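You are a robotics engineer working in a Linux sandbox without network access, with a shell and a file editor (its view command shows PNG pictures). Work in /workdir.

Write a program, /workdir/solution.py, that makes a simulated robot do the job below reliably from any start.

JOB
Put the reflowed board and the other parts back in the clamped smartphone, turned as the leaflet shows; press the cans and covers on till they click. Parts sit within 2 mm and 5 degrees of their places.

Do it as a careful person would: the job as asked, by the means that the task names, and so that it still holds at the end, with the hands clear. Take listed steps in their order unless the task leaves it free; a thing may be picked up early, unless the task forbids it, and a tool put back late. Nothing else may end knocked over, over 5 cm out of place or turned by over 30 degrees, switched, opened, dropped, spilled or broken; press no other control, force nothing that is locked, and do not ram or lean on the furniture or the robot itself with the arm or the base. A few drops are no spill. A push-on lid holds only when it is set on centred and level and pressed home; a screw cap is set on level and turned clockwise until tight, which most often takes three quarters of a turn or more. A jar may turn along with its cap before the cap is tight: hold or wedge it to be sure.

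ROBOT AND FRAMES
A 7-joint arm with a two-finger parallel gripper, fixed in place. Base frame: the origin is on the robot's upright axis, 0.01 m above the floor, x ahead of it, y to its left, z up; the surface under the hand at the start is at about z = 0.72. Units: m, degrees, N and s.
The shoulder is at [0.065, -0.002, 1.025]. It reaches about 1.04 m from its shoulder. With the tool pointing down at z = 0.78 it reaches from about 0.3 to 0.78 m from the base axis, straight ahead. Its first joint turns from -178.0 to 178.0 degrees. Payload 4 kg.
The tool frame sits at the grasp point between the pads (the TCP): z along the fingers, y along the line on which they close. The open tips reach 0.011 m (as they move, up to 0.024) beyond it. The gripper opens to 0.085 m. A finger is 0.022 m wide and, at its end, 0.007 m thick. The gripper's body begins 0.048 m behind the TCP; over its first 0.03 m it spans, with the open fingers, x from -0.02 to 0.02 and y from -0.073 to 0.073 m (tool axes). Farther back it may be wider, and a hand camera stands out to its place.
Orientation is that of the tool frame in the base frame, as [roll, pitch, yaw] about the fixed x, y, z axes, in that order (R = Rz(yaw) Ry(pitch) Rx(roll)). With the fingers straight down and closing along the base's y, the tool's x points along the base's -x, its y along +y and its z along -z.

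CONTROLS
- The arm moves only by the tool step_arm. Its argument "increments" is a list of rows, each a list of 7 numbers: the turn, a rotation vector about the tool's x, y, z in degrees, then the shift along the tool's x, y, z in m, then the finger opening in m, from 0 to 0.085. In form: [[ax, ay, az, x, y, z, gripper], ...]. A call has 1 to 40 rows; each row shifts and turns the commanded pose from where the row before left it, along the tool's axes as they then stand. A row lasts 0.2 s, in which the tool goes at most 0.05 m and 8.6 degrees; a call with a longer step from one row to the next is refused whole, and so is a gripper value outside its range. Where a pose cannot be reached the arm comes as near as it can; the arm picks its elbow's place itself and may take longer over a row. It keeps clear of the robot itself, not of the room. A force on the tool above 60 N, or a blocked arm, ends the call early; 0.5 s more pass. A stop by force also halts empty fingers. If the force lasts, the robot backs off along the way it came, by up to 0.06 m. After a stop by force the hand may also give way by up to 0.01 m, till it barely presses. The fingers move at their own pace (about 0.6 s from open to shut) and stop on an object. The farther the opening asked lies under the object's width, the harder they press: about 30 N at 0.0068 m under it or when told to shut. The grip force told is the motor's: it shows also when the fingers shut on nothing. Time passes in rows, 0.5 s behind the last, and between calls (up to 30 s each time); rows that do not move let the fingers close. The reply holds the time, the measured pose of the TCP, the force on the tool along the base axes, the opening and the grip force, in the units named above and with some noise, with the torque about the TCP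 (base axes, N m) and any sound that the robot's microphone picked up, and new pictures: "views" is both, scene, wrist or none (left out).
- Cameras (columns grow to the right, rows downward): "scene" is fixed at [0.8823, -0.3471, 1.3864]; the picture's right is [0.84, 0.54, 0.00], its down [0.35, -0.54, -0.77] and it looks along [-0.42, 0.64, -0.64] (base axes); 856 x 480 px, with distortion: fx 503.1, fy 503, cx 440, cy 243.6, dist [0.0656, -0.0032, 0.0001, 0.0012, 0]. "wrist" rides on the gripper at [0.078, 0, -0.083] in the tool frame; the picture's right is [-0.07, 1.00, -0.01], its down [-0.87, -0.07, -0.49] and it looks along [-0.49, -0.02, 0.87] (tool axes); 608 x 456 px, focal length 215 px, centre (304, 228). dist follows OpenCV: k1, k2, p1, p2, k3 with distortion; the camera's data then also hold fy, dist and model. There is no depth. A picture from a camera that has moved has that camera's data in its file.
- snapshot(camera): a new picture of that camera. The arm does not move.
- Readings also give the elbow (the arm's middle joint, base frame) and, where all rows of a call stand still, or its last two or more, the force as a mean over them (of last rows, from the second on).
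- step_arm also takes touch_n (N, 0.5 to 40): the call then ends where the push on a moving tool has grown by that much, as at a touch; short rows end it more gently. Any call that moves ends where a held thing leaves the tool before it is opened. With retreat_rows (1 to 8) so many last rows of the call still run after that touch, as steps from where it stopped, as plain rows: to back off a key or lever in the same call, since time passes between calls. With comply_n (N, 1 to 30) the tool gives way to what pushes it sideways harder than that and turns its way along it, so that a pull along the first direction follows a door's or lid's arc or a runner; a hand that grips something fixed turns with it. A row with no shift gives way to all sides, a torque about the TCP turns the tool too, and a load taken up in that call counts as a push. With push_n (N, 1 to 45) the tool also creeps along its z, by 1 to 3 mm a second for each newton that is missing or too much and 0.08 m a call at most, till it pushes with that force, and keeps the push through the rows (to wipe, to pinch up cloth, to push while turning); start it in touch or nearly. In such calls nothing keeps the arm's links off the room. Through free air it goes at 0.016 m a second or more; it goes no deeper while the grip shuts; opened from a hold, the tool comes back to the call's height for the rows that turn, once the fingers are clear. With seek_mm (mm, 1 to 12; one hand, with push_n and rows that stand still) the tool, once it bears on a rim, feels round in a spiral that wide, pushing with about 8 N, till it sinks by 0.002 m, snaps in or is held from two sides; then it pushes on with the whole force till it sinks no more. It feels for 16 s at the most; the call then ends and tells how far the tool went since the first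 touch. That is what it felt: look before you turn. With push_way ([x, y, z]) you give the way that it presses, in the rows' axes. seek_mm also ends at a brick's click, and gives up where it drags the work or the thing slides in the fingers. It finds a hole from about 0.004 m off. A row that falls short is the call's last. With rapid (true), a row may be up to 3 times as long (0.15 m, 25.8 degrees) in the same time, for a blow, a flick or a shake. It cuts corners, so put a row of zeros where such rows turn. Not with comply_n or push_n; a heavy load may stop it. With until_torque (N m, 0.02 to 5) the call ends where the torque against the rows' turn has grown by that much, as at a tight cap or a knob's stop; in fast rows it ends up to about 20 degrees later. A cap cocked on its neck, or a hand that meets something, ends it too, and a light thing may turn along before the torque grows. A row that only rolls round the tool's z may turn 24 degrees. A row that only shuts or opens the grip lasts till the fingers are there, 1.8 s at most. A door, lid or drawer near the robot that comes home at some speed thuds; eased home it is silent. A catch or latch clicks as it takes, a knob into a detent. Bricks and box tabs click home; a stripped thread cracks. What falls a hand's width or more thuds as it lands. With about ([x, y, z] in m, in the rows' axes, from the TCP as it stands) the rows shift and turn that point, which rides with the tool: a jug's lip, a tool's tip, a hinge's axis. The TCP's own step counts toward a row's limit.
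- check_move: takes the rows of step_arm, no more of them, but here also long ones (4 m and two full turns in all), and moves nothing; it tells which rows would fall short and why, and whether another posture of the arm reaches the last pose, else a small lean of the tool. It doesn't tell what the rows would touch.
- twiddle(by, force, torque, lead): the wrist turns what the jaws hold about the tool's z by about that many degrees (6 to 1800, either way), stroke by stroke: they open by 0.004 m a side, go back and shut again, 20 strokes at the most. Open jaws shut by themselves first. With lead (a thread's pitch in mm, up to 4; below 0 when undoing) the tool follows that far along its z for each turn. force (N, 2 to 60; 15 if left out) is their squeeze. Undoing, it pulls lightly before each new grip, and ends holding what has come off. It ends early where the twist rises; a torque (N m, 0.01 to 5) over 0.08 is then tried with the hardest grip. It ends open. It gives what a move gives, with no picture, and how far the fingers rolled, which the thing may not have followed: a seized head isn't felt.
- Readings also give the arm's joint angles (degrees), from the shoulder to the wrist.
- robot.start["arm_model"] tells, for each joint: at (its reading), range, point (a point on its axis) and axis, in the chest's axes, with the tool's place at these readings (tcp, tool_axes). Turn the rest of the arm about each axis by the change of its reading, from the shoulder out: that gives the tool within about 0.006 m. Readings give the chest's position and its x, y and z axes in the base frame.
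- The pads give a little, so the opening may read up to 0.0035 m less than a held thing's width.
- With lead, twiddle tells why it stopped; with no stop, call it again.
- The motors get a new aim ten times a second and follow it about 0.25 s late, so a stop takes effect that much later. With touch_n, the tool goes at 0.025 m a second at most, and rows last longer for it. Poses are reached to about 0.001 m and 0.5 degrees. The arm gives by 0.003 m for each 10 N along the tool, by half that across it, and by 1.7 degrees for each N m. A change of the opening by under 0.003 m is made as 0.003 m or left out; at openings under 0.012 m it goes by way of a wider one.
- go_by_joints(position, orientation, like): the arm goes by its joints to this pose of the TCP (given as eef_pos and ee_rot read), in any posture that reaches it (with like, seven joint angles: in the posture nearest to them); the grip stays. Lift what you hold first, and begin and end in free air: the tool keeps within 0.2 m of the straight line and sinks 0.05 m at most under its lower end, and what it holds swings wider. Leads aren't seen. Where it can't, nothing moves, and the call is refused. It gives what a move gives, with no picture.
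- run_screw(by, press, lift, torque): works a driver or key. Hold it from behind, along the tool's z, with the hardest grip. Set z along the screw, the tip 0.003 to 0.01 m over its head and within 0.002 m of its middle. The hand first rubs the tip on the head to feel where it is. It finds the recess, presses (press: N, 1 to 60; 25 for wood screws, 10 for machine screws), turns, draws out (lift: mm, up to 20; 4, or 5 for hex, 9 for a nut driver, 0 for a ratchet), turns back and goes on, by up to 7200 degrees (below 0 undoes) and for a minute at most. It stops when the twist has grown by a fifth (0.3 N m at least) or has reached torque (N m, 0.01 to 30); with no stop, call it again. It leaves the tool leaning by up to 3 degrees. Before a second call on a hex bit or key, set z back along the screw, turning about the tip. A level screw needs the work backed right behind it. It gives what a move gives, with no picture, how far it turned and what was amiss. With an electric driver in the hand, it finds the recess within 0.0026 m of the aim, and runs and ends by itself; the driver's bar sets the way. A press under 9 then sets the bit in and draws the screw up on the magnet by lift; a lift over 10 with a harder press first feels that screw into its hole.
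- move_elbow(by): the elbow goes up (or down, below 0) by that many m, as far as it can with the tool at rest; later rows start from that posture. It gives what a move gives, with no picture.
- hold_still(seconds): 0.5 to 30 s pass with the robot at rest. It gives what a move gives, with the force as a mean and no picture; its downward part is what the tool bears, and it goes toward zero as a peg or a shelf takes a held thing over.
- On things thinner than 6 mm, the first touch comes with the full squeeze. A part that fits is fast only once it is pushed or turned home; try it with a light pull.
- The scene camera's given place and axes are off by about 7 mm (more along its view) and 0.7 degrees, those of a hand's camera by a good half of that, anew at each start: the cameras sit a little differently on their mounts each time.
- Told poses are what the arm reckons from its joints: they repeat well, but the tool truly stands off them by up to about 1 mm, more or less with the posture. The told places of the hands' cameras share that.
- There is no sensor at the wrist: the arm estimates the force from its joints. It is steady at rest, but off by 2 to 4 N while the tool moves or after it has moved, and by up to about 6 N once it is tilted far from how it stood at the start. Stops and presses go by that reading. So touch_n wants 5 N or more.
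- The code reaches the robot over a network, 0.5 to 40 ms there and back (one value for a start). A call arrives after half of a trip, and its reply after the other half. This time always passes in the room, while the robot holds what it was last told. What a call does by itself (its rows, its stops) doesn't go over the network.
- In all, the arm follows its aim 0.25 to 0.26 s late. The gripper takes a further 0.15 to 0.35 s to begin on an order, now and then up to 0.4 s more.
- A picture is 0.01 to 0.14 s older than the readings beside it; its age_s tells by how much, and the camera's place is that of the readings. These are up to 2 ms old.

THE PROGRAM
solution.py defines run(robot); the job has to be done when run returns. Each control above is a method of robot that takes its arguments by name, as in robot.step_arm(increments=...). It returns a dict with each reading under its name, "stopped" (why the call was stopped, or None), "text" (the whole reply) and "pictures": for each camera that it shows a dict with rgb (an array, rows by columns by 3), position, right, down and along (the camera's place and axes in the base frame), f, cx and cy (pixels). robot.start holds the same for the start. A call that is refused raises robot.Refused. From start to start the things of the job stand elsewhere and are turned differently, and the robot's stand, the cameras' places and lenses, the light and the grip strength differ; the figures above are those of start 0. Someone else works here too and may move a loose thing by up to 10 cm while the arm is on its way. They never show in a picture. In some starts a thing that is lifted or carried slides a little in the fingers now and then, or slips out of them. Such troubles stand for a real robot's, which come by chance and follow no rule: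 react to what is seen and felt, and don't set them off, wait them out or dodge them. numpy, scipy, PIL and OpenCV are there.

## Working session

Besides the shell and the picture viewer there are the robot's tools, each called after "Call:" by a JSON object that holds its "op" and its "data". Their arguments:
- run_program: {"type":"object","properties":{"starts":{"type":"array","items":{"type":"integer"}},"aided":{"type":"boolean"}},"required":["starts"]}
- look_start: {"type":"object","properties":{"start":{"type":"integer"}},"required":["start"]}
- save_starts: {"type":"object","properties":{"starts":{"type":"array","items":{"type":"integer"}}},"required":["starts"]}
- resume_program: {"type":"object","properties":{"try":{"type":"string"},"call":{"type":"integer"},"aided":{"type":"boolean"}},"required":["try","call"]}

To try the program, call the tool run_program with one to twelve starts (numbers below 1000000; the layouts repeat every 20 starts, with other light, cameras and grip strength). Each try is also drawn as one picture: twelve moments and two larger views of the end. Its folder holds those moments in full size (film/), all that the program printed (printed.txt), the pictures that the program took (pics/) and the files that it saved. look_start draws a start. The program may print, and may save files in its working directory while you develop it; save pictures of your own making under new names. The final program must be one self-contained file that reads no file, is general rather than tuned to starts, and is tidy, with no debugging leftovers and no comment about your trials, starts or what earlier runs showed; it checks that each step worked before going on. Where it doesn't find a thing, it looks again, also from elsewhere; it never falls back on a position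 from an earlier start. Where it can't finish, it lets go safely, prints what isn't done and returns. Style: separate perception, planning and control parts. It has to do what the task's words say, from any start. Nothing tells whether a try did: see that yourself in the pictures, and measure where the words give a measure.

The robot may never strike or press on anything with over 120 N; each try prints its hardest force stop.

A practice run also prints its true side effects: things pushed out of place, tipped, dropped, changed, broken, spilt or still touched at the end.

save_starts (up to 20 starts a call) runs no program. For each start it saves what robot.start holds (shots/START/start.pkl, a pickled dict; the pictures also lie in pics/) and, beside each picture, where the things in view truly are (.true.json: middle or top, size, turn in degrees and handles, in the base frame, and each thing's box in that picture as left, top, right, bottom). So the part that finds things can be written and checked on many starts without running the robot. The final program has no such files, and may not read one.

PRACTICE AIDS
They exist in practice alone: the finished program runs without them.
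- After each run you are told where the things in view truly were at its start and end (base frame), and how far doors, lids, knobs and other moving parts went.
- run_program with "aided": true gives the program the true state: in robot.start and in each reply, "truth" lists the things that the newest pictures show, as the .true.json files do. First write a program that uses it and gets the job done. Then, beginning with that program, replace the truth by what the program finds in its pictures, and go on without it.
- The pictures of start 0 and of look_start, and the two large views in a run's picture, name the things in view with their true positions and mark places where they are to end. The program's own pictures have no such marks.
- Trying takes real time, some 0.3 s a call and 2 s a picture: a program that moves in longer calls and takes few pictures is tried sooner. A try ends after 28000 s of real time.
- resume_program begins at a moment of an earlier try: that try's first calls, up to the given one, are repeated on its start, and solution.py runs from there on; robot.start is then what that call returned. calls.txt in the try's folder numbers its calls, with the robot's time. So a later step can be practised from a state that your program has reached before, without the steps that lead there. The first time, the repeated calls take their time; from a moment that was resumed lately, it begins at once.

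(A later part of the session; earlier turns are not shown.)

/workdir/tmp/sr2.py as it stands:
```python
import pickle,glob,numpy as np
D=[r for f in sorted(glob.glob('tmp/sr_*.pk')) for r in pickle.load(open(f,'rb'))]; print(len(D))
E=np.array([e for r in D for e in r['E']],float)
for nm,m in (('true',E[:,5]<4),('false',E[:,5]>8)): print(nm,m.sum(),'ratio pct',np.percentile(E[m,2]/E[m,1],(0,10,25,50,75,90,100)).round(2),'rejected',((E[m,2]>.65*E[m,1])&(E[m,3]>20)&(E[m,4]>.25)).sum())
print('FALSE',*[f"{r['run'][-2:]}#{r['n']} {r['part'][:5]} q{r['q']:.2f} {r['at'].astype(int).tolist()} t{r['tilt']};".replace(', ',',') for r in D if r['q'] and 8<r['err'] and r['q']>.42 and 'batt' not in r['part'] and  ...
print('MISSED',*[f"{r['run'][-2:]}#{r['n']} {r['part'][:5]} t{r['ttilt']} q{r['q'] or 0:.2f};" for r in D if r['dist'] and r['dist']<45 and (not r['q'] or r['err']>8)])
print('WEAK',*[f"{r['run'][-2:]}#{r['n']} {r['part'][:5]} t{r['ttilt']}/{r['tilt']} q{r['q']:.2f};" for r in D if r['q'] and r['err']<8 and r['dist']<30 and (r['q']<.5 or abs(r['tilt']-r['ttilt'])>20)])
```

```bash
cd /workdir && export OMP_NUM_THREADS=1
python dev/st.py 033 | cut -c1-620; grep -n -i "force on\|stopped" runs/033_start62/log.txt | cut -c1-220 | grep -v "left the" | head -5
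```

```text
62 SMALL SHIELD CAN #27 @-144,61,-28 t162 q0.8 see166 drag-0|#29 @-144,60,-28 t162 q0.8 see167 drag3|#31 @-143,60,-28 t161 q0.8 see166 pinch27>40(t180,d2.6) tch-0.1|#33 @-196,41,-15 t180 q0.9 see177 pinch68>42(t70,d1.9) tch-0.6 tch2.9|#35 @-198,39,-15 t0 q1.0 see1 pinch68>68(t0,d1.9) tch-0.5|#37 @-313,14,-16 t0 q1.0 see1 grasp(d7.9)
62 LARGE SHIELD CAN #51 @-59,48,-28 t158 6x q0.6 see163 pinch56>40(t180,d3.9) tch-1.1 tch2.8|#69 @-197,39,-15 t180 q0.9 see178 pinch68>42(t70,d1.9) tch-1.4 tch3.3|#71 @-195,39,-15 t0 q1.1 see0 pinch68>68(t0,d1.9) tch-0.7|#73 @-252,25,-16 t0 q1.1 see1 grasp(d7.9)
62 MAIN CAMERA #100 @-23,59,-2 t0 q0.9 see1
62 SELFIE CAMERA #107 @-215,18,-23 t0 q0.7 see8 pinch25>25(t0,d3.4) tch-0.8|#109 @-196,40,-15 t0 q0.6 see2 grasp(d3.2) tch-0.4
62 AUDIO JACK #131 @-204,-82,-16 t0 q0.8 see1 grasp(d5.2)
62 COIN MOTOR #143 @-88,-80,-28 t0 q0.8 see6 grasp(d3.5) tch-0.6
62 LOUDSPEAKER #155 @-81,-97,-28 t0 q1.0 see3 grasp(d4.2) tch-0.1
62 LOWER COVER #171 @-189,-96,-23 t0 q1.0 see1 pinch25>25(t0,d3.1) tch-1.3|#173 @-236,-153,-17 t0 q1.0 see0 grasp(d7.1)
62 BOARD COVER #185 @86,14,-28 t9 q0.9 see9 grasp(d4.1) tch0.2
68 REFLOWED MAIN BOARD #21 @-124,99,-28 t16 q0.9 see16 grasp(d4.3) tch0.6 gap-2.7 !nohold|#25 @-124,100,-28 t16 q0.9 see16 pinch52>40(t0,d3.8) tch-0.2|#27 @-158,108,-16 t0 q0.9 see1 grasp(d5.9)
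68 LARGE SHIELD CAN #45 @-7,52,0 t5 q0.7 see6 pinch34>40(t0,d3.3) tch0.4|#47 @-218,112,-17 t0 q1.1 see0 grasp(d7.8)
68 WIDE CAMERA #59 @-256,5,-23 t90 q0.7 see90 pinch0>0(t90,d10.2) tch-0.5|#61 @-159,108,-16 t90 q0.7 see90 pinch0>68(t22,d10.2) tch-0.7|#63 @-159,108,-16 t180 q0.8 see180 pinch68>12(t100,d5.3) tch-0.8|#65 @-156,104,-16 t90 q0.7 see91 pinch0>68(t22,d10.2) tch-0.6|#67 @-159,107,-16 t0 q0.8 see3 grasp(d4.4) tch-0.7
68 MAIN CAMERA #85 @-88,116,-28 t180 q0.8 see173 pinch55>26(t99,d5.9) tch2.2|#87 @-156,105,-16 t90 q0.7 see88 pinch0>68(t22,d12.6) tch-0.8|#89 @-158,108,-16 t180 q0.9 see179 pinch68>15(t97,d5.9) tch-0.7|#91 @-155,104,-16 t90 q0.6 see91 pinch0>68(t22,d12.6) tch-0.6|#93 @-158,108,-16 t180 q0.9 see179 pinch68>15(t97,d5.9) tch-0.5|#95 @-156,104,-16 t90 q0.8 see92 pinch0>68(t22,d12.6) tch-0.7|#97 @-159,108,-16 t180 q0.9 see178 pinch68>15(t97,d5.9) tch-0.6|#99 @-156,104,-16 t90 q0.6 see91 pinch0>68(t22,d12.6) tch-0.1|#101 @-158,108,-16 t180 q0.9 see179 pinch68>15(t97,d5.9) tch-0.4 tch1.7|#103 @-156,104,-16 t90 q0.6 see
68 EARPIECE #118 @-261,17,-23 t0 q1.0 see3 grasp(d3.4) tch-1.1
68 COIN MOTOR #142 @-131,23,-23 t0 q1.0 see3 grasp(d3.3) tch-0.6
68 BOARD COVER #172 @39,19,-26 t43 q0.4 see5 pinch36>40(t0,d4.9) tch3.1|#174 @166,-65,-18 t0 q0.9 see1 grasp(d6.9)
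68 CARD TRAY #186 @118,-141,-25 t178 q0.6 see177 pinch55>55(t180,d2.0) tch-1.0|#188 @182,29,-17 t178 q0.7 see178 pinch68>42(t70,d2.0) tch-0.5 tch4.2|#190 @182,29,-16 t1 q0.9 see2 pinch55>55(t0,d1.8) tch-0.7|#192 @143,-149,-16 t0 q0.9 see2 grasp(d7.3)
69 WIDE CAMERA #43 @-224,-44,-24 t180 q0.8 see177 pinch0>68(t112,d5.7) tch-0.9|#45 @-160,25,-15 t90 q0.7 see94 pinch0>68(t22,d11.0) tch-0.7|#47 @-161,23,-15 t0 q0.8 see2 grasp(d4.7) tch-0.9
69 MAIN CAMERA #63 @-130,-30,-24 t90 q0.8 see89 pinch40>8(t42,d13.2) tch-1.5 tch2.5|#65 @-160,23,-15 t180 q0.9 see178 pinch68>16(t96,d6.4) tch-0.8|#67 @-156,22,-15 t90 q0.8 see89 pinch0>68(t22,d13.6) tch-0.8|#69 @-161,22,-15 t0 q0.9 see0 grasp(d5.3) tch-0.8
69 EARPIECE #85 @-259,-77,-24 t0 q1.0 see3 grasp(d3.7) tch-1.1
69 AUDIO JACK #103 @-11,-32,-2 t0 q0.8 see4 grasp(d3.5) tch-0.5
69 COIN MOTOR #113 @-233,-99,-15 t0 q1.0 see3 grasp(d4.8)
69 LOUDSPEAKER #123 @-111,-77,-24 t0 q0.9 see6 grasp(d4.3)
69 CARD TRAY #155 @183,-136,-24 t1 q1.0 see2 pinch55>55(t0,d1.9) tch-0.8 gap-3.7 !nohold|#157 @181,-137,-24 t1 q0.9 see2 pinch55>55(t0,d1.9) tch-0.9 gap-1.6 !nohold|#159 @178,-139,-24 t1 q0.8 see3 shove-0.5,25|#161 @169,-158,-24 t1 q0.9 see2 pinch55>55(t0,d1.9) tch-0.8 gap-4.1 !nohold|#163 @166,-161,-24 t2 q0.9 see0 pinch55>55(t0,d1.9) tch-1.8 gap-2.4 !nohold|#165 @165,-165,-30 t18 q0.7 see15 pinch13>25(t0,d3.3)|#167 @164,-127,-16 t0 q0.9 see4 grasp(d7.4)
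69 BACK COVER #175 @324,4,-29 t10 q0.9 see8 grasp(d6.3)
190:720/98   ! stopped in row 1: the force on the tool passed its limit at 60 N (the readings are from after the stop); the commanded pose is now the measured one
191:720/98 TROUBLE the arm was stopped (stopped in row 1: the force on the tool passed its limit at 60 N (the readings are from after the stop); the commanded pose is now the measured one)
```

```bash
cd /workdir && ls && wc -c src/*.py && cat final.sh exp.sh
```

```text
__pycache__
calls_log.txt
dev
exp.sh
final.sh
pics
runs
shots
solution.py
src
start0
tmp
  2425 src/00_head.py
  6119 src/10_shapes.py
  8285 src/15_parts.py
  3300 src/20_view.py
  6549 src/22_search.py
  7038 src/25_edges.py
  7650 src/28_identify.py
 11223 src/40_arm.py
 17528 src/50_survey.py
 14193 src/60_grasp.py
 16196 src/70_job.py
100506 total
#!/bin/bash
cd /workdir; cat src/*.py | grep -v '#DBG$' | sed -e :a -e '/^\n*$/{$d;N;ba' -e '}' > solution.py; python -m py_compile solution.py
#!/bin/bash
cd /workdir; cat src/0*.py dev/dbg.py src/[1-9]*.py "$@" > solution.py; python -m py_compile solution.py
```

```bash
cd /workdir && cat src/70_job.py
```

```text
# =============================================================================================
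# Planning: the job
# =============================================================================================

ATTEMPTS = 12
SQUEEZE = 2.5        # how far under a part's width the fingers are told to close
SNAP_FORCE = 50.0    # more than any catch takes
TRAY_FORCE = 15.0


def looks_seated(part, offset):
    """Whether a part's pose relative to its seat is as good as the pictures can tell."""
    return (norm(offset[:2, 3]) < 1.2 and offset[2, 3] < 3 and tilt_of(offset) < 2.5 + part.blur
            and abs(yaw_of(offset)) < max(3.5, part.blur * (part.kind == "pocket")))


def hides(cover, part):
    """Whether a can or cover lies over the part's seat."""
    apart = abs(np.subtract(cover.seat, part.seat)) - np.add(cover.size, part.size) / 2
    return cover.kind in ("can", "cover", "back") and apart[:2].max() < -2


class Job:
    def __init__(self, robot):
        self.arm = Arm(robot)
        self.lookout = Lookout(self.arm)
        self.failed = []     # what did not work: the kind of move, the place of the part and the tool's pose
        self.origin = None   # the tool's pose where it took the part that it holds

    @property
    def phone(self):
        return self.lookout.phone

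    def failures(self, move, body):
        """The tool's poses at which this kind of move has left the body where it lies."""
        return [T for kind, place, T in self.failed if kind == move and norm(place - body.foot) < 8]

    def rise(self, height=TRAVEL_HEIGHT):
        T = raised(self.phone, self.arm.aim, self.arm.opening, height) if self.phone else self.arm.aim
        if T[2, 3] > self.arm.aim[2, 3]:
            self.arm.line(T, pace=10)

    def close_on(self, grasp, probe):
        """Go down round a part, farther than planned by the probe unless the fingers touch, and grip and lift it.

        Return the part's pose in the tool's frame.
        """
        arm, T = self.arm, grasp.tool
        growth = (tip_length(grasp.opening) - tip_length(grasp.width)) * T[2, 2]
        arm.grip(grasp.opening)
        arm.line(shift(z=max(grasp.depth + 1, raised(self.phone, T, grasp.opening, STAND + 3)[2, 3] - T[2, 3])) @ T, pace=10)
        if arm.creep(shift(z=-(probe and probe + growth)) @ T, pace=2.5):
            arm.rest(growth)
            log('touched', arm.tool[2, 3] - T[2, 3], arm.force)  #DBG
        if grasp.depth - (arm.tool[2, 3] - T[2, 3]) < -LEAST_DEPTH * T[2, 2] - probe / 2:
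            raise Trouble("something is in the way of the fingers")
        held = inv(arm.tool) @ grasp.body.pose
        held[1, 3] = inv(grasp.hold)[1, 3]   # the fingers centre it
        arm.ease_shut(grasp.width - SQUEEZE)
        log('gripped', inv(T) @ arm.tool, arm.gap - grasp.width, arm.squeeze)  #DBG
        if not arm.holds(grasp.width):
            raise Trouble("the fingers did not get hold of it")
        self.origin, arm.lost_at = arm.aim, None
        arm.line(shift(z=6) @ arm.aim, pace=3)
        return held

    def take(self, part, grasp):
        """Pick a part up from above; return its pose in the tool's frame."""
        log('grasp', grasp.hold[:3, 3], round(bearing(grasp.hold[:3, 0])), 'lean', 180 - tilt_of(grasp.hold), 'depth', grasp.depth, 'cost', grasp.cost)  #DBG
        grasp.body = self.lookout.measure(part, grasp.body, raised(self.phone, grasp.tool, 85, TRAVEL_HEIGHT + 3))
        self.arm.swing(raised(self.phone, grasp.tool, grasp.opening, 10))
        self.failed.append(("grasp", grasp.body.foot, grasp.tool))
        held = self.close_on(grasp, 0 if self.lookout.on_stand(part) else 2.5)
        self.failed.pop()
        self.rise(TRAVEL_HEIGHT + np.ptp(corners(part, grasp.body)[:, 2]))
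        return held

    def check_hold(self, part, grasp):
        if not self.arm.holds(grasp.width):
            spot = apply(self.arm.tool if self.arm.lost_at is None else self.arm.lost_at, inv(grasp.hold)[:3, 3])
            self.lookout.places[part], self.origin = grasp.body.moved(pose(spot)), None
            raise Trouble("it slipped out of the fingers")

    def carry(self, part, grasp, held, target):
        """Bring the held part over a pose; return its pose in the tool's frame as it is seen there."""
        self.check_hold(part, grasp)
        fault(self, part, grasp, target)  #DBG
        self.arm.swing(raised(self.phone, target @ grasp.hold, grasp.width))
        self.check_hold(part, grasp)
        return self.lookout.measure_held(part, held)

    def let_go(self, release=RELEASE):
        """Open just enough to release, and wider once the fingers are clear."""
        arm, width = self.arm, self.arm.gap
        arm.grip(width + release)
        log('opened', self.arm.gap - width, self.arm.squeeze, self.arm.force)  #DBG
        if arm.gap < width + 1.5:
            arm.grip(width + 2 * release)
        self.origin = None
        arm.line(pose(arm.tool[:3, 3] + 6 * Z, arm.aim[:3, :3]), pace=3)
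        self.withdraw()

    def withdraw(self):
        """Bring the hand up, upright and open."""
        arm = self.arm
        if tilt_of(arm.aim) < 160:
            self.rise(SLANT_HEIGHT)
            arm.slant(arm.kinematics.leaned(hand_down(arm.tool[:3, 3], bearing(arm.aim[:3, 1]) + 90)))
        self.rise()
        arm.grip(85)

    def put_down(self, T, release=RELEASE):
        """Let the held part go at this pose of the tool, or where it touches something before."""
        arm = self.arm
        arm.swing(shift(z=arm.aim[2, 3] - T[2, 3]) @ T)
        if arm.aim[2, 3] > T[2, 3] + 15:
            arm.line(shift(z=10) @ T, pace=10)
        if arm.creep(T, pace=2.5):
            log('touched', arm.tool[2, 3] - T[2, 3], arm.force)  #DBG
            arm.rest()
        log('release', inv(self.phone.pose)[:3, :3] @ (arm.tool - T)[:3, 3], arm.squeeze)  #DBG
        self.let_go(release)

    def set_on_seat(self, part, grasp, held):
        """Lower the part as far as the fingers can go, and let it settle on its seat."""
        held = self.carry(part, grasp, held, part.seat_in(self.phone))
        seat = part.seat_in(self.phone)
        T = seat @ grasp.hold
        T = pose(seat[:3, 3] - (T @ held)[:3, 3]) @ T
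        T = misplace(self, part, T)  #DBG
        self.put_down(shift(z=release_height(part, T, grasp.width, self.phone)) @ T)
        self.lookout.places[part] = grasp.body.moved(seat)

    def rescue(self, part, body):
        """Bring a part that lies flat or upset to a stand: a thin one to its own, so that it overhangs."""
        arm, obstacles, failed = self.arm, self.lookout.obstacles(part), self.failures("pinch", body)
        stand = self.lookout.stands.get(part) if body.upright and part.thin else self.lookout.free_stand(part)
        choices = pinches(part, body, stand, self.phone, obstacles, arm.kinematics) if stand and len(failed) < 2 else []
        grasp = choose(choices, self.phone, arm.kinematics, failed, SLANT_HEIGHT, [b for b in obstacles if b is not stand])
        if grasp is None:
            return False
        log('pinch', 180 - tilt_of(grasp.tool), arm.kinematics.twist(grasp.tool), 'to', 180 - tilt_of(grasp.goal), arm.kinematics.twist(grasp.goal), 'tilt', tilt_of(body.pose), tilt_of(grasp.goal @ inv(grasp.hold)), 'depth', grasp.depth)  #DBG
        self.failed.append(("pinch", body.foot, grasp.tool))
        self.rise(SLANT_HEIGHT)
        arm.travel(raised(self.phone, grasp.tool, height=SLANT_HEIGHT))
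        held = self.close_on(grasp, 3.0)
        self.rise(SLANT_HEIGHT)
        arm.travel(raised(self.phone, grasp.goal, height=SLANT_HEIGHT))
        self.check_hold(part, grasp)
        end = grasp.goal @ inv(grasp.hold)
        self.put_down(pose((end - grasp.goal @ held)[:3, 3]) @ grasp.goal, 2 * RELEASE)
        self.lookout.places[part] = body.moved(end)
        self.failed.pop()
        return True

    def touch(self, part, body):
        """Lay the shut fingers lightly on a part; return how much higher than expected they find it."""
        arm = self.arm
        T = pressing_pose(body, self.phone, self.lookout.obstacles(part), arm.kinematics, bearing(arm.aim[:3, 0]))
        arm.swing(raised(self.phone, T))
        arm.grip(0)
        arm.line(shift(z=4.5) @ T, pace=5)
        arm.creep(shift(z=-6) @ T)
        return arm.tool[2, 3] - T[2, 3]

    def drag(self, part, goal, stir=0.0):
        """Slide a part under the fingertips to a pose, and there round a circle as wide as the stir."""
        arm, body = self.arm, self.lookout.places[part]
        height = self.touch(part, body)
        start = pose(arm.tool[:3, 3] - 1.5 * Z, arm.aim[:3, :3])
        turned = pose(np.append(goal[:2, 3], 0), rot(Z * (yaw_of(goal) - yaw_of(body.pose))))
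        end = turned @ shift(*-body.foot[:2]) @ start
        log('drag', height, inv(start) @ end)  #DBG
        arm.line(end, pace=3)
        for angle in range(0, 361, 60) if stir else ():
            arm.line(pose(rot(Z * angle) @ X * stir) @ end)
        self.lookout.places[part] = body.moved(goal)
        self.withdraw()

    def bring_out(self, part, body):
        """Slide a part that the fingers cannot get round toward the robot, or where it has more room."""
        arm, failed = self.arm, self.failures("slide", body)
        _, goal, T = min(slides(part, body, self.phone, self.lookout.obstacles(part), arm.kinematics),
                         key=lambda slide: slide[0] + 5 * sum(norm(slide[1] - other) < SLIDE / 2 for other in failed))
        self.failed.append(("slide", body.foot, goal))
        if T is None:
            return self.drag(part, goal)
        arm.swing(raised(self.phone, T))
        arm.grip(0)
        touched = arm.creep(shift(z=-3) @ T, pace=2.5)
        arm.rest(0.7 if touched else 4)   # so as not to drag along what the part lies on
        arm.creep(goal @ inv(body.pose) @ arm.aim, pace=3)
        log('shove', arm.tool[2, 3] - T[2, 3], norm((arm.tool - T)[:2, 3]), inv(self.phone.pose)[:3, :3] @ (goal - body.pose)[:3, 3])  #DBG
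        self.lookout.places[part] = body.moved(goal)
        self.withdraw()

    def settle(self, part):
        """See and feel whether a part lies on its seat, and nudge it until it does."""
        for _ in range(4):
            offset = self.lookout.inspect(part)
            seat = self.lookout.places[part].moved(self.lookout.places[part].pose @ inv(offset))
            if looks_seated(part, offset):
                if part.kind != "pocket":
                    return
                height = self.touch(part, seat)
                log('felt', height)  #DBG
                self.withdraw()
                if abs(height) < 0.8:
                    return
            self.drag(part, seat.pose, stir=1.5 * (part.kind == "pocket"))
        raise Trouble("it does not settle on its seat")

    def press(self, part):
        """Press a can or cover on until it clicks."""
        clicks = self.arm.clicks
        height = self.touch(part, self.lookout.places[part].moved(part.seat_in(self.phone)))
        self.arm.push(-Z, SNAP_FORCE)
        log('press', self.arm.clicks > clicks, height, self.arm.force)  #DBG
        self.withdraw()
        if self.arm.clicks <= clicks:
            raise Trouble("it did not click on")

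    def slide_in(self, part, grasp, held):
        """Feed the tray into its slot as far as the fingers allow, and push it home with their side."""
        arm, scale = self.arm, self.phone.scale
        mouth = scale * part.size[0]
        held = self.carry(part, grasp, held, self.phone.pose @ shift(-10, -18))   # it shows best against the black battery
        seat = part.seat_in(self.phone)
        home = levelled(seat @ inv(held))
        home = pose(apply(seat, -X * mouth / 2) - apply(home @ held, -X * mouth / 2)) @ home

        def out(x, y=0.0, z=0.0):
            return pose(seat[:3, :3] @ (x, y, z)) @ home

        arm.swing(raised(self.phone, out(mouth + 3), grasp.width))
        for y, z in ((0, 0.7), (0, -0.3), (0, 1.7), (1, 0.7), (-1, 0.7), (0, -1.3), (0, 2.7)):
            arm.line(out(mouth + 3, y, z), pace=5)
            blocked = arm.creep(out(mouth - 6, y, z))
            log('feed', y, z, blocked, inv(seat) @ arm.tool @ held, arm.force @ seat[:3, :3])  #DBG
            self.check_hold(part, grasp)
            if not blocked:
                break
        else:
            arm.line(out(mouth + 3), pace=5)
            raise Trouble("it does not go into its slot")
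        blocked = arm.creep(out(6, y, z), pace=3)
        log('fed', blocked, inv(seat) @ arm.tool @ held, arm.force @ seat[:3, :3])  #DBG
        arm.grip(grasp.width + 2 * RELEASE)
        self.origin, self.lookout.places[part] = None, grasp.body.moved(seat)
        arm.line(pose(9 * seat[:3, 0]) @ arm.aim, pace=5)
        arm.grip(0)
        arm.push(-seat[:3, 0], TRAY_FORCE)
        proud = (inv(seat) @ arm.tool)[0, 3] - FINGER_WIDTH / 2 - scale * (CAP_X + 0.9)
        log('pushed', proud, arm.force @ seat[:3, :3])  #DBG
        arm.line(pose(arm.tool[:3, 3] + 6 * seat[:3, 0], arm.aim[:3, :3]), pace=5)
        self.withdraw()
        if not -1.9 < proud < 0.7:
            raise Trouble("it is not flush in its slot")

    def attempt(self, part, first):
        """Take a part one step from wherever it lies toward being fitted; return whether it now is."""
        arm, lookout = self.arm, self.lookout
        log('=====', part.name, time.process_time())  #DBG
        body = lookout.find(part, first)
        offset = part.off_seat(body, self.phone)
        if norm(offset[:3, 3]) > 5 or norm(rotvec(offset)) > 20 or part.kind == "tray":
            choices = grasps(part, body, lookout.on_stand(part), self.phone, lookout.obstacles(part), arm.kinematics)
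            failed = self.failures("grasp", body)
            grasp = choose(choices, self.phone, arm.kinematics, failed) if len(failed) < 2 + lookout.on_stand(part) else None
            if grasp is None:
                if part.kind == "back" or not self.rescue(part, body):
                    self.bring_out(part, body)
                return False
            held = self.take(part, grasp)
            if part.kind == "tray":
                self.slide_in(part, grasp, held)
                return True
            self.set_on_seat(part, grasp, held)
        self.settle(part)
        if part.kind != "pocket":
            self.press(part)
            lookout.inspect(part)  #DBG
        return True

    def recover(self):
        """Put back what is still in the fingers, and get the hand clear."""
        if self.origin is not None and self.arm.squeeze > 4:
            self.rise(TRAVEL_HEIGHT if tilt_of(self.origin) > 160 else SLANT_HEIGHT)
            self.put_down(self.origin)
        elif self.arm.opening < 85:
            self.let_go()
        else:
            self.withdraw()

    def install(self, part):
        """Fit a part; return None, or why that did not work."""
        reason = "the fingers cannot get at it"
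        for count in range(ATTEMPTS):
            try:
                if self.attempt(part, count == 0):
                    return self.lookout.note_fitted(part)
            except Trouble as trouble:
                reason = str(trouble)
                log('TROUBLE', trouble)  #DBG
                self.recover()
                if isinstance(trouble, Hopeless):
                    break
        return reason

    def run(self):
        undone = dict.fromkeys(PARTS, "the work ended early")
        try:
            self.lookout.measure_phone()
            self.lookout.survey()
            for index, part in enumerate(PARTS):
                missing = [other.name for other in PARTS[:index] if undone[other] and hides(part, other)]
                undone[part] = f"the {missing[0]} is missing under it" if missing else self.install(part)
        except Trouble as trouble:
            print(f"Stopped, because {trouble}.")
        for part, reason in undone.items():
            if reason:
                print(f"Not done: the {part.name} is not fitted, because {reason}.")
        with contextlib.suppress(Trouble):
            self.recover()
            self.rise(TRAVEL_HEIGHT + 60)


def run(robot):
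    Job(robot).run()
```

```bash
cd /workdir && cat src/60_grasp.py
```

```text
# =============================================================================================
# Planning: how to hold a part
# =============================================================================================

BEVEL = 2.5          # the pads begin this far above the fingertips
LEAST_DEPTH = 2.8    # of the fingertips under the top of what they are to hold
UNDERCUT = {"pocket": 1.0, "can": 6.0, "cover": 4.0, "tray": 6.0, "back": -0.5}    # of the fingertips under a part's foot
REST_HEIGHT = {"pocket": 2.4, "can": 1.5, "cover": 1.3, "tray": 0.0, "back": 1.0}  # where it is let go at the lowest
SLANT_HEIGHT = 60.0  # over the phone, where the hand changes its slant
SLANTS = 0, 25, 40, 55, 68
SLIDE = 25.0         # how far a hemmed-in part is moved at a time
APPROACH, RELEASE = 12.0, 3.0                                                      # how far the fingers open round it


@dataclass
class Grasp:
    body: Body          # the part, in that one of its like turns to which the hold refers
    hold: np.ndarray    # the tool's pose in the part's frame
    width: float
    depth: float
    cost: float
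    room: float = APPROACH
    goal: np.ndarray = None   # about where the tool is to let go

    @property
    def opening(self):
        """The gap with which the fingers go down round the part."""
        return max(min(self.width + self.room, 70), self.width + APPROACH / 2)

    @property
    def tool(self):
        return self.body.pose @ self.hold

    def cleared(self, obstacles, floor, margin):
        """The grasp, raised until the hand is above the obstacles and the floor."""
        points = hand_hull(self.tool, self.width, self.opening - self.width, margin)
        loss = max(0.0, overlap(points, obstacles) + margin / 3, floor - points[:, 2].min())
        return replace(self, hold=inv(self.body.pose) @ shift(z=loss) @ self.tool, depth=self.depth - loss,
                       cost=self.cost + 3 * loss + (APPROACH - self.room) / 4)


def fingertips(tool, gap, travel=0.0, margin=0.6):
    """Points on the undersides of the bevelled fingertips, swept as they open by the travel."""
    knots = np.array([0, 2.4, 5, 7]) + (-margin, -margin, margin + travel / 2, margin + travel / 2)
    x, y, side = map(np.ravel, np.meshgrid(np.linspace(-1, 1, 17) * (FINGER_WIDTH / 2 + margin),
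                                           np.linspace(knots[0], knots[-1], 14), (-1, 1)))
    return apply(tool, np.column_stack([x, side * (gap / 2 + y), tip_length(gap) - np.interp(y, knots, (BEVEL, 0, 0, 2))]))


def hand_hull(tool, gap, travel=0.0, margin=0.6):
    """Points on the fingertips, and on as much of the fingers and the gripper's body as comes low enough to matter."""
    back, share, side, face = map(np.ravel, np.meshgrid(np.arange(2.5, 130, 2.5), np.linspace(0, 1, 7), (-1, 1), (-1, 0, 1)))
    inner = np.where(back < 70, gap / 2, 0)
    outer = np.interp(back, (2, 9, 33, 70), (*np.add((7, 13, 18), (gap + travel) / 2), 73))
    flanks = np.column_stack([face * np.interp(back, (31, 32, 99, 100), (FINGER_WIDTH / 2, 20, 20, 40)),
                              side * (inner + share * (outer - inner)), tip_length(gap) - back])
    points = np.vstack([fingertips(tool, gap, travel, margin), apply(tool, flanks)])
    return points[points[:, 2] < points[:, 2].min() + 6 - BENCH]


def overlap(points, bodies):
    """How far the points have to rise to lie above the bodies."""
    rise = -np.inf
    for body in bodies:
        near = points[np.all((points > body.points.min(0))[:, :2] & (points < body.points.max(0))[:, :2], axis=1)]
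        near = near[near[:, 2] < max(body.points[:, 2].max(), points[:, 2].min()) + 3]
        if len(near):
            rise = max(rise, float(np.max(from_above([body], near)[0] - near[:, 2])))
    return rise


def release_height(part, tool, width, phone):
    """How far above this pose of the tool the fingers can let go without touching the phone."""
    return max(overlap(fingertips(tool, width, RELEASE), [phone]) + 0.5, REST_HEIGHT[part.kind])


def holds(part, body, leans):
    """The ways to take a part by two opposite sides, with the hand leaning about the line of the grip."""
    size = body.scale * np.array(part.size)
    for quarter, lean in itertools.product(range(4), leans):
        length, width, top = size[quarter % 2], size[1 - quarter % 2], size[2]
        offsets, depth = np.array([0, -0.5, 0.5, -1, 1]) * (45 if part.kind == "back" else 7), top + UNDERCUT[part.kind]
        if part.kind == "pocket" and part.thin:   # the pads reach under a bare board, and must miss its stand
            offsets, depth = np.array([-1, 1] * bool(width > length)) * (FINGER_WIDTH / 2 + 1.5 + 0.1 * length), top + 3.8
        if part.kind == "tray":
            width, top = body.scale * CAP_WIDTH, body.scale * CAP_TOP
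            offsets = [] if quarter % 2 else [(body.scale * CAP_X + 6.5) * (1 - quarter)]
        for offset in offsets if width < 78 else []:
            middle = np.clip(offset, *np.multiply((-1, 1), max(0, length - FINGER_WIDTH) / 2))
            hold = (hand_down(Z * (top - depth), 90 * quarter) @ shift(x=middle) @ turn(y=lean)
                    @ shift(x=offset - middle, z=-tip_length(width)))
            yield Grasp(body, hold, width, depth, 0.8 * abs(offset / offsets[-1]) + 0.15 * abs(lean) + 0.02 * width)


def grasps(part, body, on_stand, phone, obstacles, kinematics):
    """The holds from above that leave room for the hand both where the part lies and at its seat."""
    far = min(kinematics.slack(raised(phone, hand_down(b.foot, 0))) - margin for b, margin in ((body, 30), (phone, 70))) < 0
    floor, rooms = (-np.inf, [APPROACH]) if on_stand else (body.points[:, 2].min(), [APPROACH, APPROACH / 2])
    for hold in holds(part, body, range(-15, 16, 3) if far else [0]) if tilt_of(body.pose) < 40 else []:
        there = part.seat_in(phone) @ hold.hold
        drop = release_height(part, there, hold.width, phone)
        for T, room in itertools.product(part.like_poses(body.pose), rooms):
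            grasp = replace(hold, body=body.moved(T), room=room, goal=there).cleared(obstacles, floor, 0.6)
            twists = np.array([kinematics.twist(grasp.tool), kinematics.twist(there)]) / 300
            if grasp.depth > LEAST_DEPTH + 0.6 * part.thin and not intrusion(phone, grasp.tool).any():
                yield replace(grasp, cost=grasp.cost + drop + twists @ twists + np.ptp(twists) ** 2)


def slanting(point, heading, slant, gap):
    """The tool's pose with the fingers slanting down toward the heading and their lower corners at the point."""
    return hand_down(point, heading) @ turn(y=slant) @ shift(x=FINGER_WIDTH / 2, z=-tip_length(gap))


def lying_blocks(part, body):
    """For each block by which a part can be pinched: the pose of its lowest face, and its size along those axes."""
    R = max(Rotation.create_group("O").as_matrix(), key=lambda R: body.pose[2, :3] @ R[:, 2])
    size = body.scale * abs(np.array(part.size) @ R)
    base = body.pose @ pose(Z * body.scale * part.size[2] / 2, R) @ shift(z=-size[2] / 2)
    under = np.clip(base[2, 3] - body.points[:, 2].min(), 0, 2)   # the pads may reach under a block that is raised
    yield base @ shift(z=-under), size + under * Z
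    for foot, size in part.knobs if body.upright else ():
        yield body.pose @ pose(body.scale * np.array(foot)), body.scale * np.array(size)


def upset(part, body):
    """How much work is left if a part is let go in this pose. A thin one must not stay on its edge, where it hardly shows."""
    if part.thin:
        return np.interp(tilt_of(body.pose), (0, 70, 78, 80, 180), (0, 7, 12, 40, 18))
    return np.interp(tilt_of(body.pose), (0, 45, 70, 102, 120, 180), (0, 4, 9, 10, 20, 18))


def rolled(part, grasp, slant):
    """The slant at which the fingers can let a pinched part go nearest to upright, and not from too high."""
    def badness(other):
        T = slanting(np.zeros(3), 0, other, grasp.width)
        body = grasp.body.moved(T @ inv(grasp.hold))
        fall = body.points[:, 2].min() - fingertips(T, grasp.width, margin=0)[:, 2].min()
        return upset(part, body) + 0.01 * abs(other - slant) + (0.2 if part.thin else 3) * max(0.0, fall - 2)

    return min(range(-42, SLANTS[-1] + 1), key=badness)


def laid_down(part, grasp, slant, stand, phone, kinematics):
    """The ways to set a pinched part on a stand, so that it lies, or topples, onto the middle."""
    other = rolled(part, grasp, slant)
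    T = slanting(np.zeros(3), 0, other, grasp.width)
    body = grasp.body.moved(T @ inv(grasp.hold))
    topple = X * np.sign(slant - other) * 0.35 * np.ptp(body.points[:, 2]) * (not body.upright)
    T = pose(np.append(-(topple + body.foot)[:2], stand.points[:, 2].max() - body.points[:, 2].min())) @ T
    for skew in range(0, 360, 15):
        goal = pose(stand.foot * (1, 1, 0), rot(Z * (yaw_of(stand.pose) - yaw_of(body.pose) + skew))) @ T
        if kinematics.slack(raised(phone, goal, height=SLANT_HEIGHT)) > 5 and not intrusion(phone, goal).any():
            swivel = kinematics.twist(goal) - kinematics.twist(grasp.tool)
            yield replace(grasp, goal=goal, cost=grasp.cost + upset(part, body) + (swivel / 150) ** 2 + kinematics.strain(goal))


def pinches(part, body, stand, phone, obstacles, kinematics):
    """The ways to bring a fallen part to a stand. The corners of slanting pads reach lower than upright ones."""
    for (base, size), quarter, slant, at_end, room in itertools.product(
            lying_blocks(part, body), range(4), SLANTS, (False, True), (APPROACH, APPROACH / 2)):
        length, width = size[quarter % 2], size[1 - quarter % 2]
        ahead = BEVEL * np.sin(np.radians(slant)) - at_end * (length / 2 - 2.5)
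        T = base @ turn(z=90 * quarter) @ slanting(X * ahead, 0, slant, width)
        grasp = Grasp(body, inv(body.pose) @ T, width, size[2], at_end + slant / 50 + kinematics.strain(T), room)
        grasp = grasp.cleared(obstacles, body.points[:, 2].min(), 0.0)
        bite = grasp.depth - BEVEL * np.cos(np.radians(slant))
        grasp.cost -= 3 * min(bite, 1.0)
        if bite > 0.1 + 0.4 * (slant < 30) and width < 72 and not intrusion(phone, T).any():
            if kinematics.reaches(T, raised(phone, T, height=SLANT_HEIGHT)):
                for way in laid_down(part, grasp, slant, stand, phone, kinematics):
                    skew = wrap(yaw_of(way.goal @ inv(way.hold)) - yaw_of(stand.pose), 180)
                    yield replace(way, cost=way.cost + abs(skew) / 6 * (part.thin and body.upright))


def choose(choices, phone, kinematics, failed, height=TRAVEL_HEIGHT, obstacles=()):
    """The best of the grasps that the arm reaches, if possible unlike those that have failed."""
    def cost(grasp):
        return grasp.cost + 5 * sum(norm(T[:3, 3] - grasp.tool[:3, 3]) < 15 and abs(T[:3, 1] @ grasp.tool[:3, 1]) > 0.8
                                    for T in failed)

    for grasp in sorted(choices, key=cost):
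        if overlap(hand_hull(grasp.goal, grasp.width, 2 * RELEASE), obstacles) < 0:
            if kinematics.reaches(*(raised(phone, T, height=height) for T in (grasp.goal, grasp.tool)), grasp.goal, grasp.tool):
                return grasp
    return None


def slides(part, body, phone, obstacles, kinematics):
    """The ways to give a hemmed-in part more room: their cost, the part's goal, and the pose of the shut fingers.

    On a mat the fingers have to push it from behind; without that pose, they drag it by its top.
    """
    low, high = body.points[:, 2].min(), body.points[:, 2].max()
    walls = [other for other in obstacles if other.points[:, 2].max() > low + 1]
    inward = kinematics.outward(body.foot) + 180
    outline = np.insert(body.points[:, :2], 2, low, 1)
    for angle in range(-180, 180, 20):
        way = rot(Z * (inward + angle)) @ X
        goal, place = pose(SLIDE * way) @ body.pose, apply(inv(phone.pose), body.foot + 2 * SLIDE * way)[:2]
        cost = abs(angle) / 90 + norm(place - np.clip(place, *BENCH_TOP))
        cost += sum(np.clip(overlap(outline + step * way, walls), 0, 2) * (1 + 2 * (step <= SLIDE)) for step in range(5, 50, 5))
        cost += 8 * (overlap((body.foot + 1.3 * SLIDE * way)[None], obstacles) < -3)   # it would fall off an edge
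        yield cost + (12 if abs(low - part.height_on(MAT, phone)) < 1.5 else 3), goal, None
        for quarter, aside in itertools.product(range(0, 4, 1 + part.thin), (0, -1, 1)) if part.kind != "back" else ():
            behind, across = ((FINGER_WIDTH / 2, 4), (7, FINGER_WIDTH / 2 - 2))[quarter % 2]
            point = body.foot + way * (((outline - body.foot) @ way).min() - behind - 2) + aside * across * np.cross(Z, way)
            T = hand_down(np.append(point[:2], low + tip_length(0)), inward + angle + 90 * quarter)
            loss = max(overlap(hand_hull(pose(step * way) @ T, 0), walls) for step in np.linspace(0, SLIDE, 4))
            if loss < high - low - 1.5 and not intrusion(phone, T).any() and kinematics.reaches(T, raised(phone, T)):
                yield cost + abs(aside) + (kinematics.twist(T) / 200) ** 2, goal, shift(z=max(loss, 0)) @ T


def pressing_pose(body, phone, obstacles, kinematics, heading):
    """The tool's pose with its shut fingers on a body, clear of the obstacles and turned little from a heading."""
    choices, middle = [], np.append(body.foot[:2], body.points[:, 2].max())
    for quarter, x, y in itertools.product(range(4), (0, -7, 7), (0, -3.5, 3.5)):
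        T = hand_down(middle, yaw_of(phone.pose) + 90 * quarter) @ shift(x, y)
        lift = raised(phone, T) @ inv(T)
        T = inv(lift) @ kinematics.leaned(lift @ T, 8) @ shift(z=-tip_length(0))
        sink = overlap(fingertips(T, 0, margin=0), [body])
        if np.isfinite(sink) and not intrusion(phone, T).any():
            T = shift(z=sink) @ T
            crowding = max(overlap(hand_hull(T, 0), obstacles), -1.0)
            choices.append((crowding + 0.05 * np.hypot(x, y) + abs(wrap(bearing(T[:3, 0]) - heading)) / 1500, len(choices), T))
    for *_, T in sorted(choices):
        if kinematics.reaches(raised(phone, T)):
            return T
    raise Hopeless("the arm does not reach it")
```

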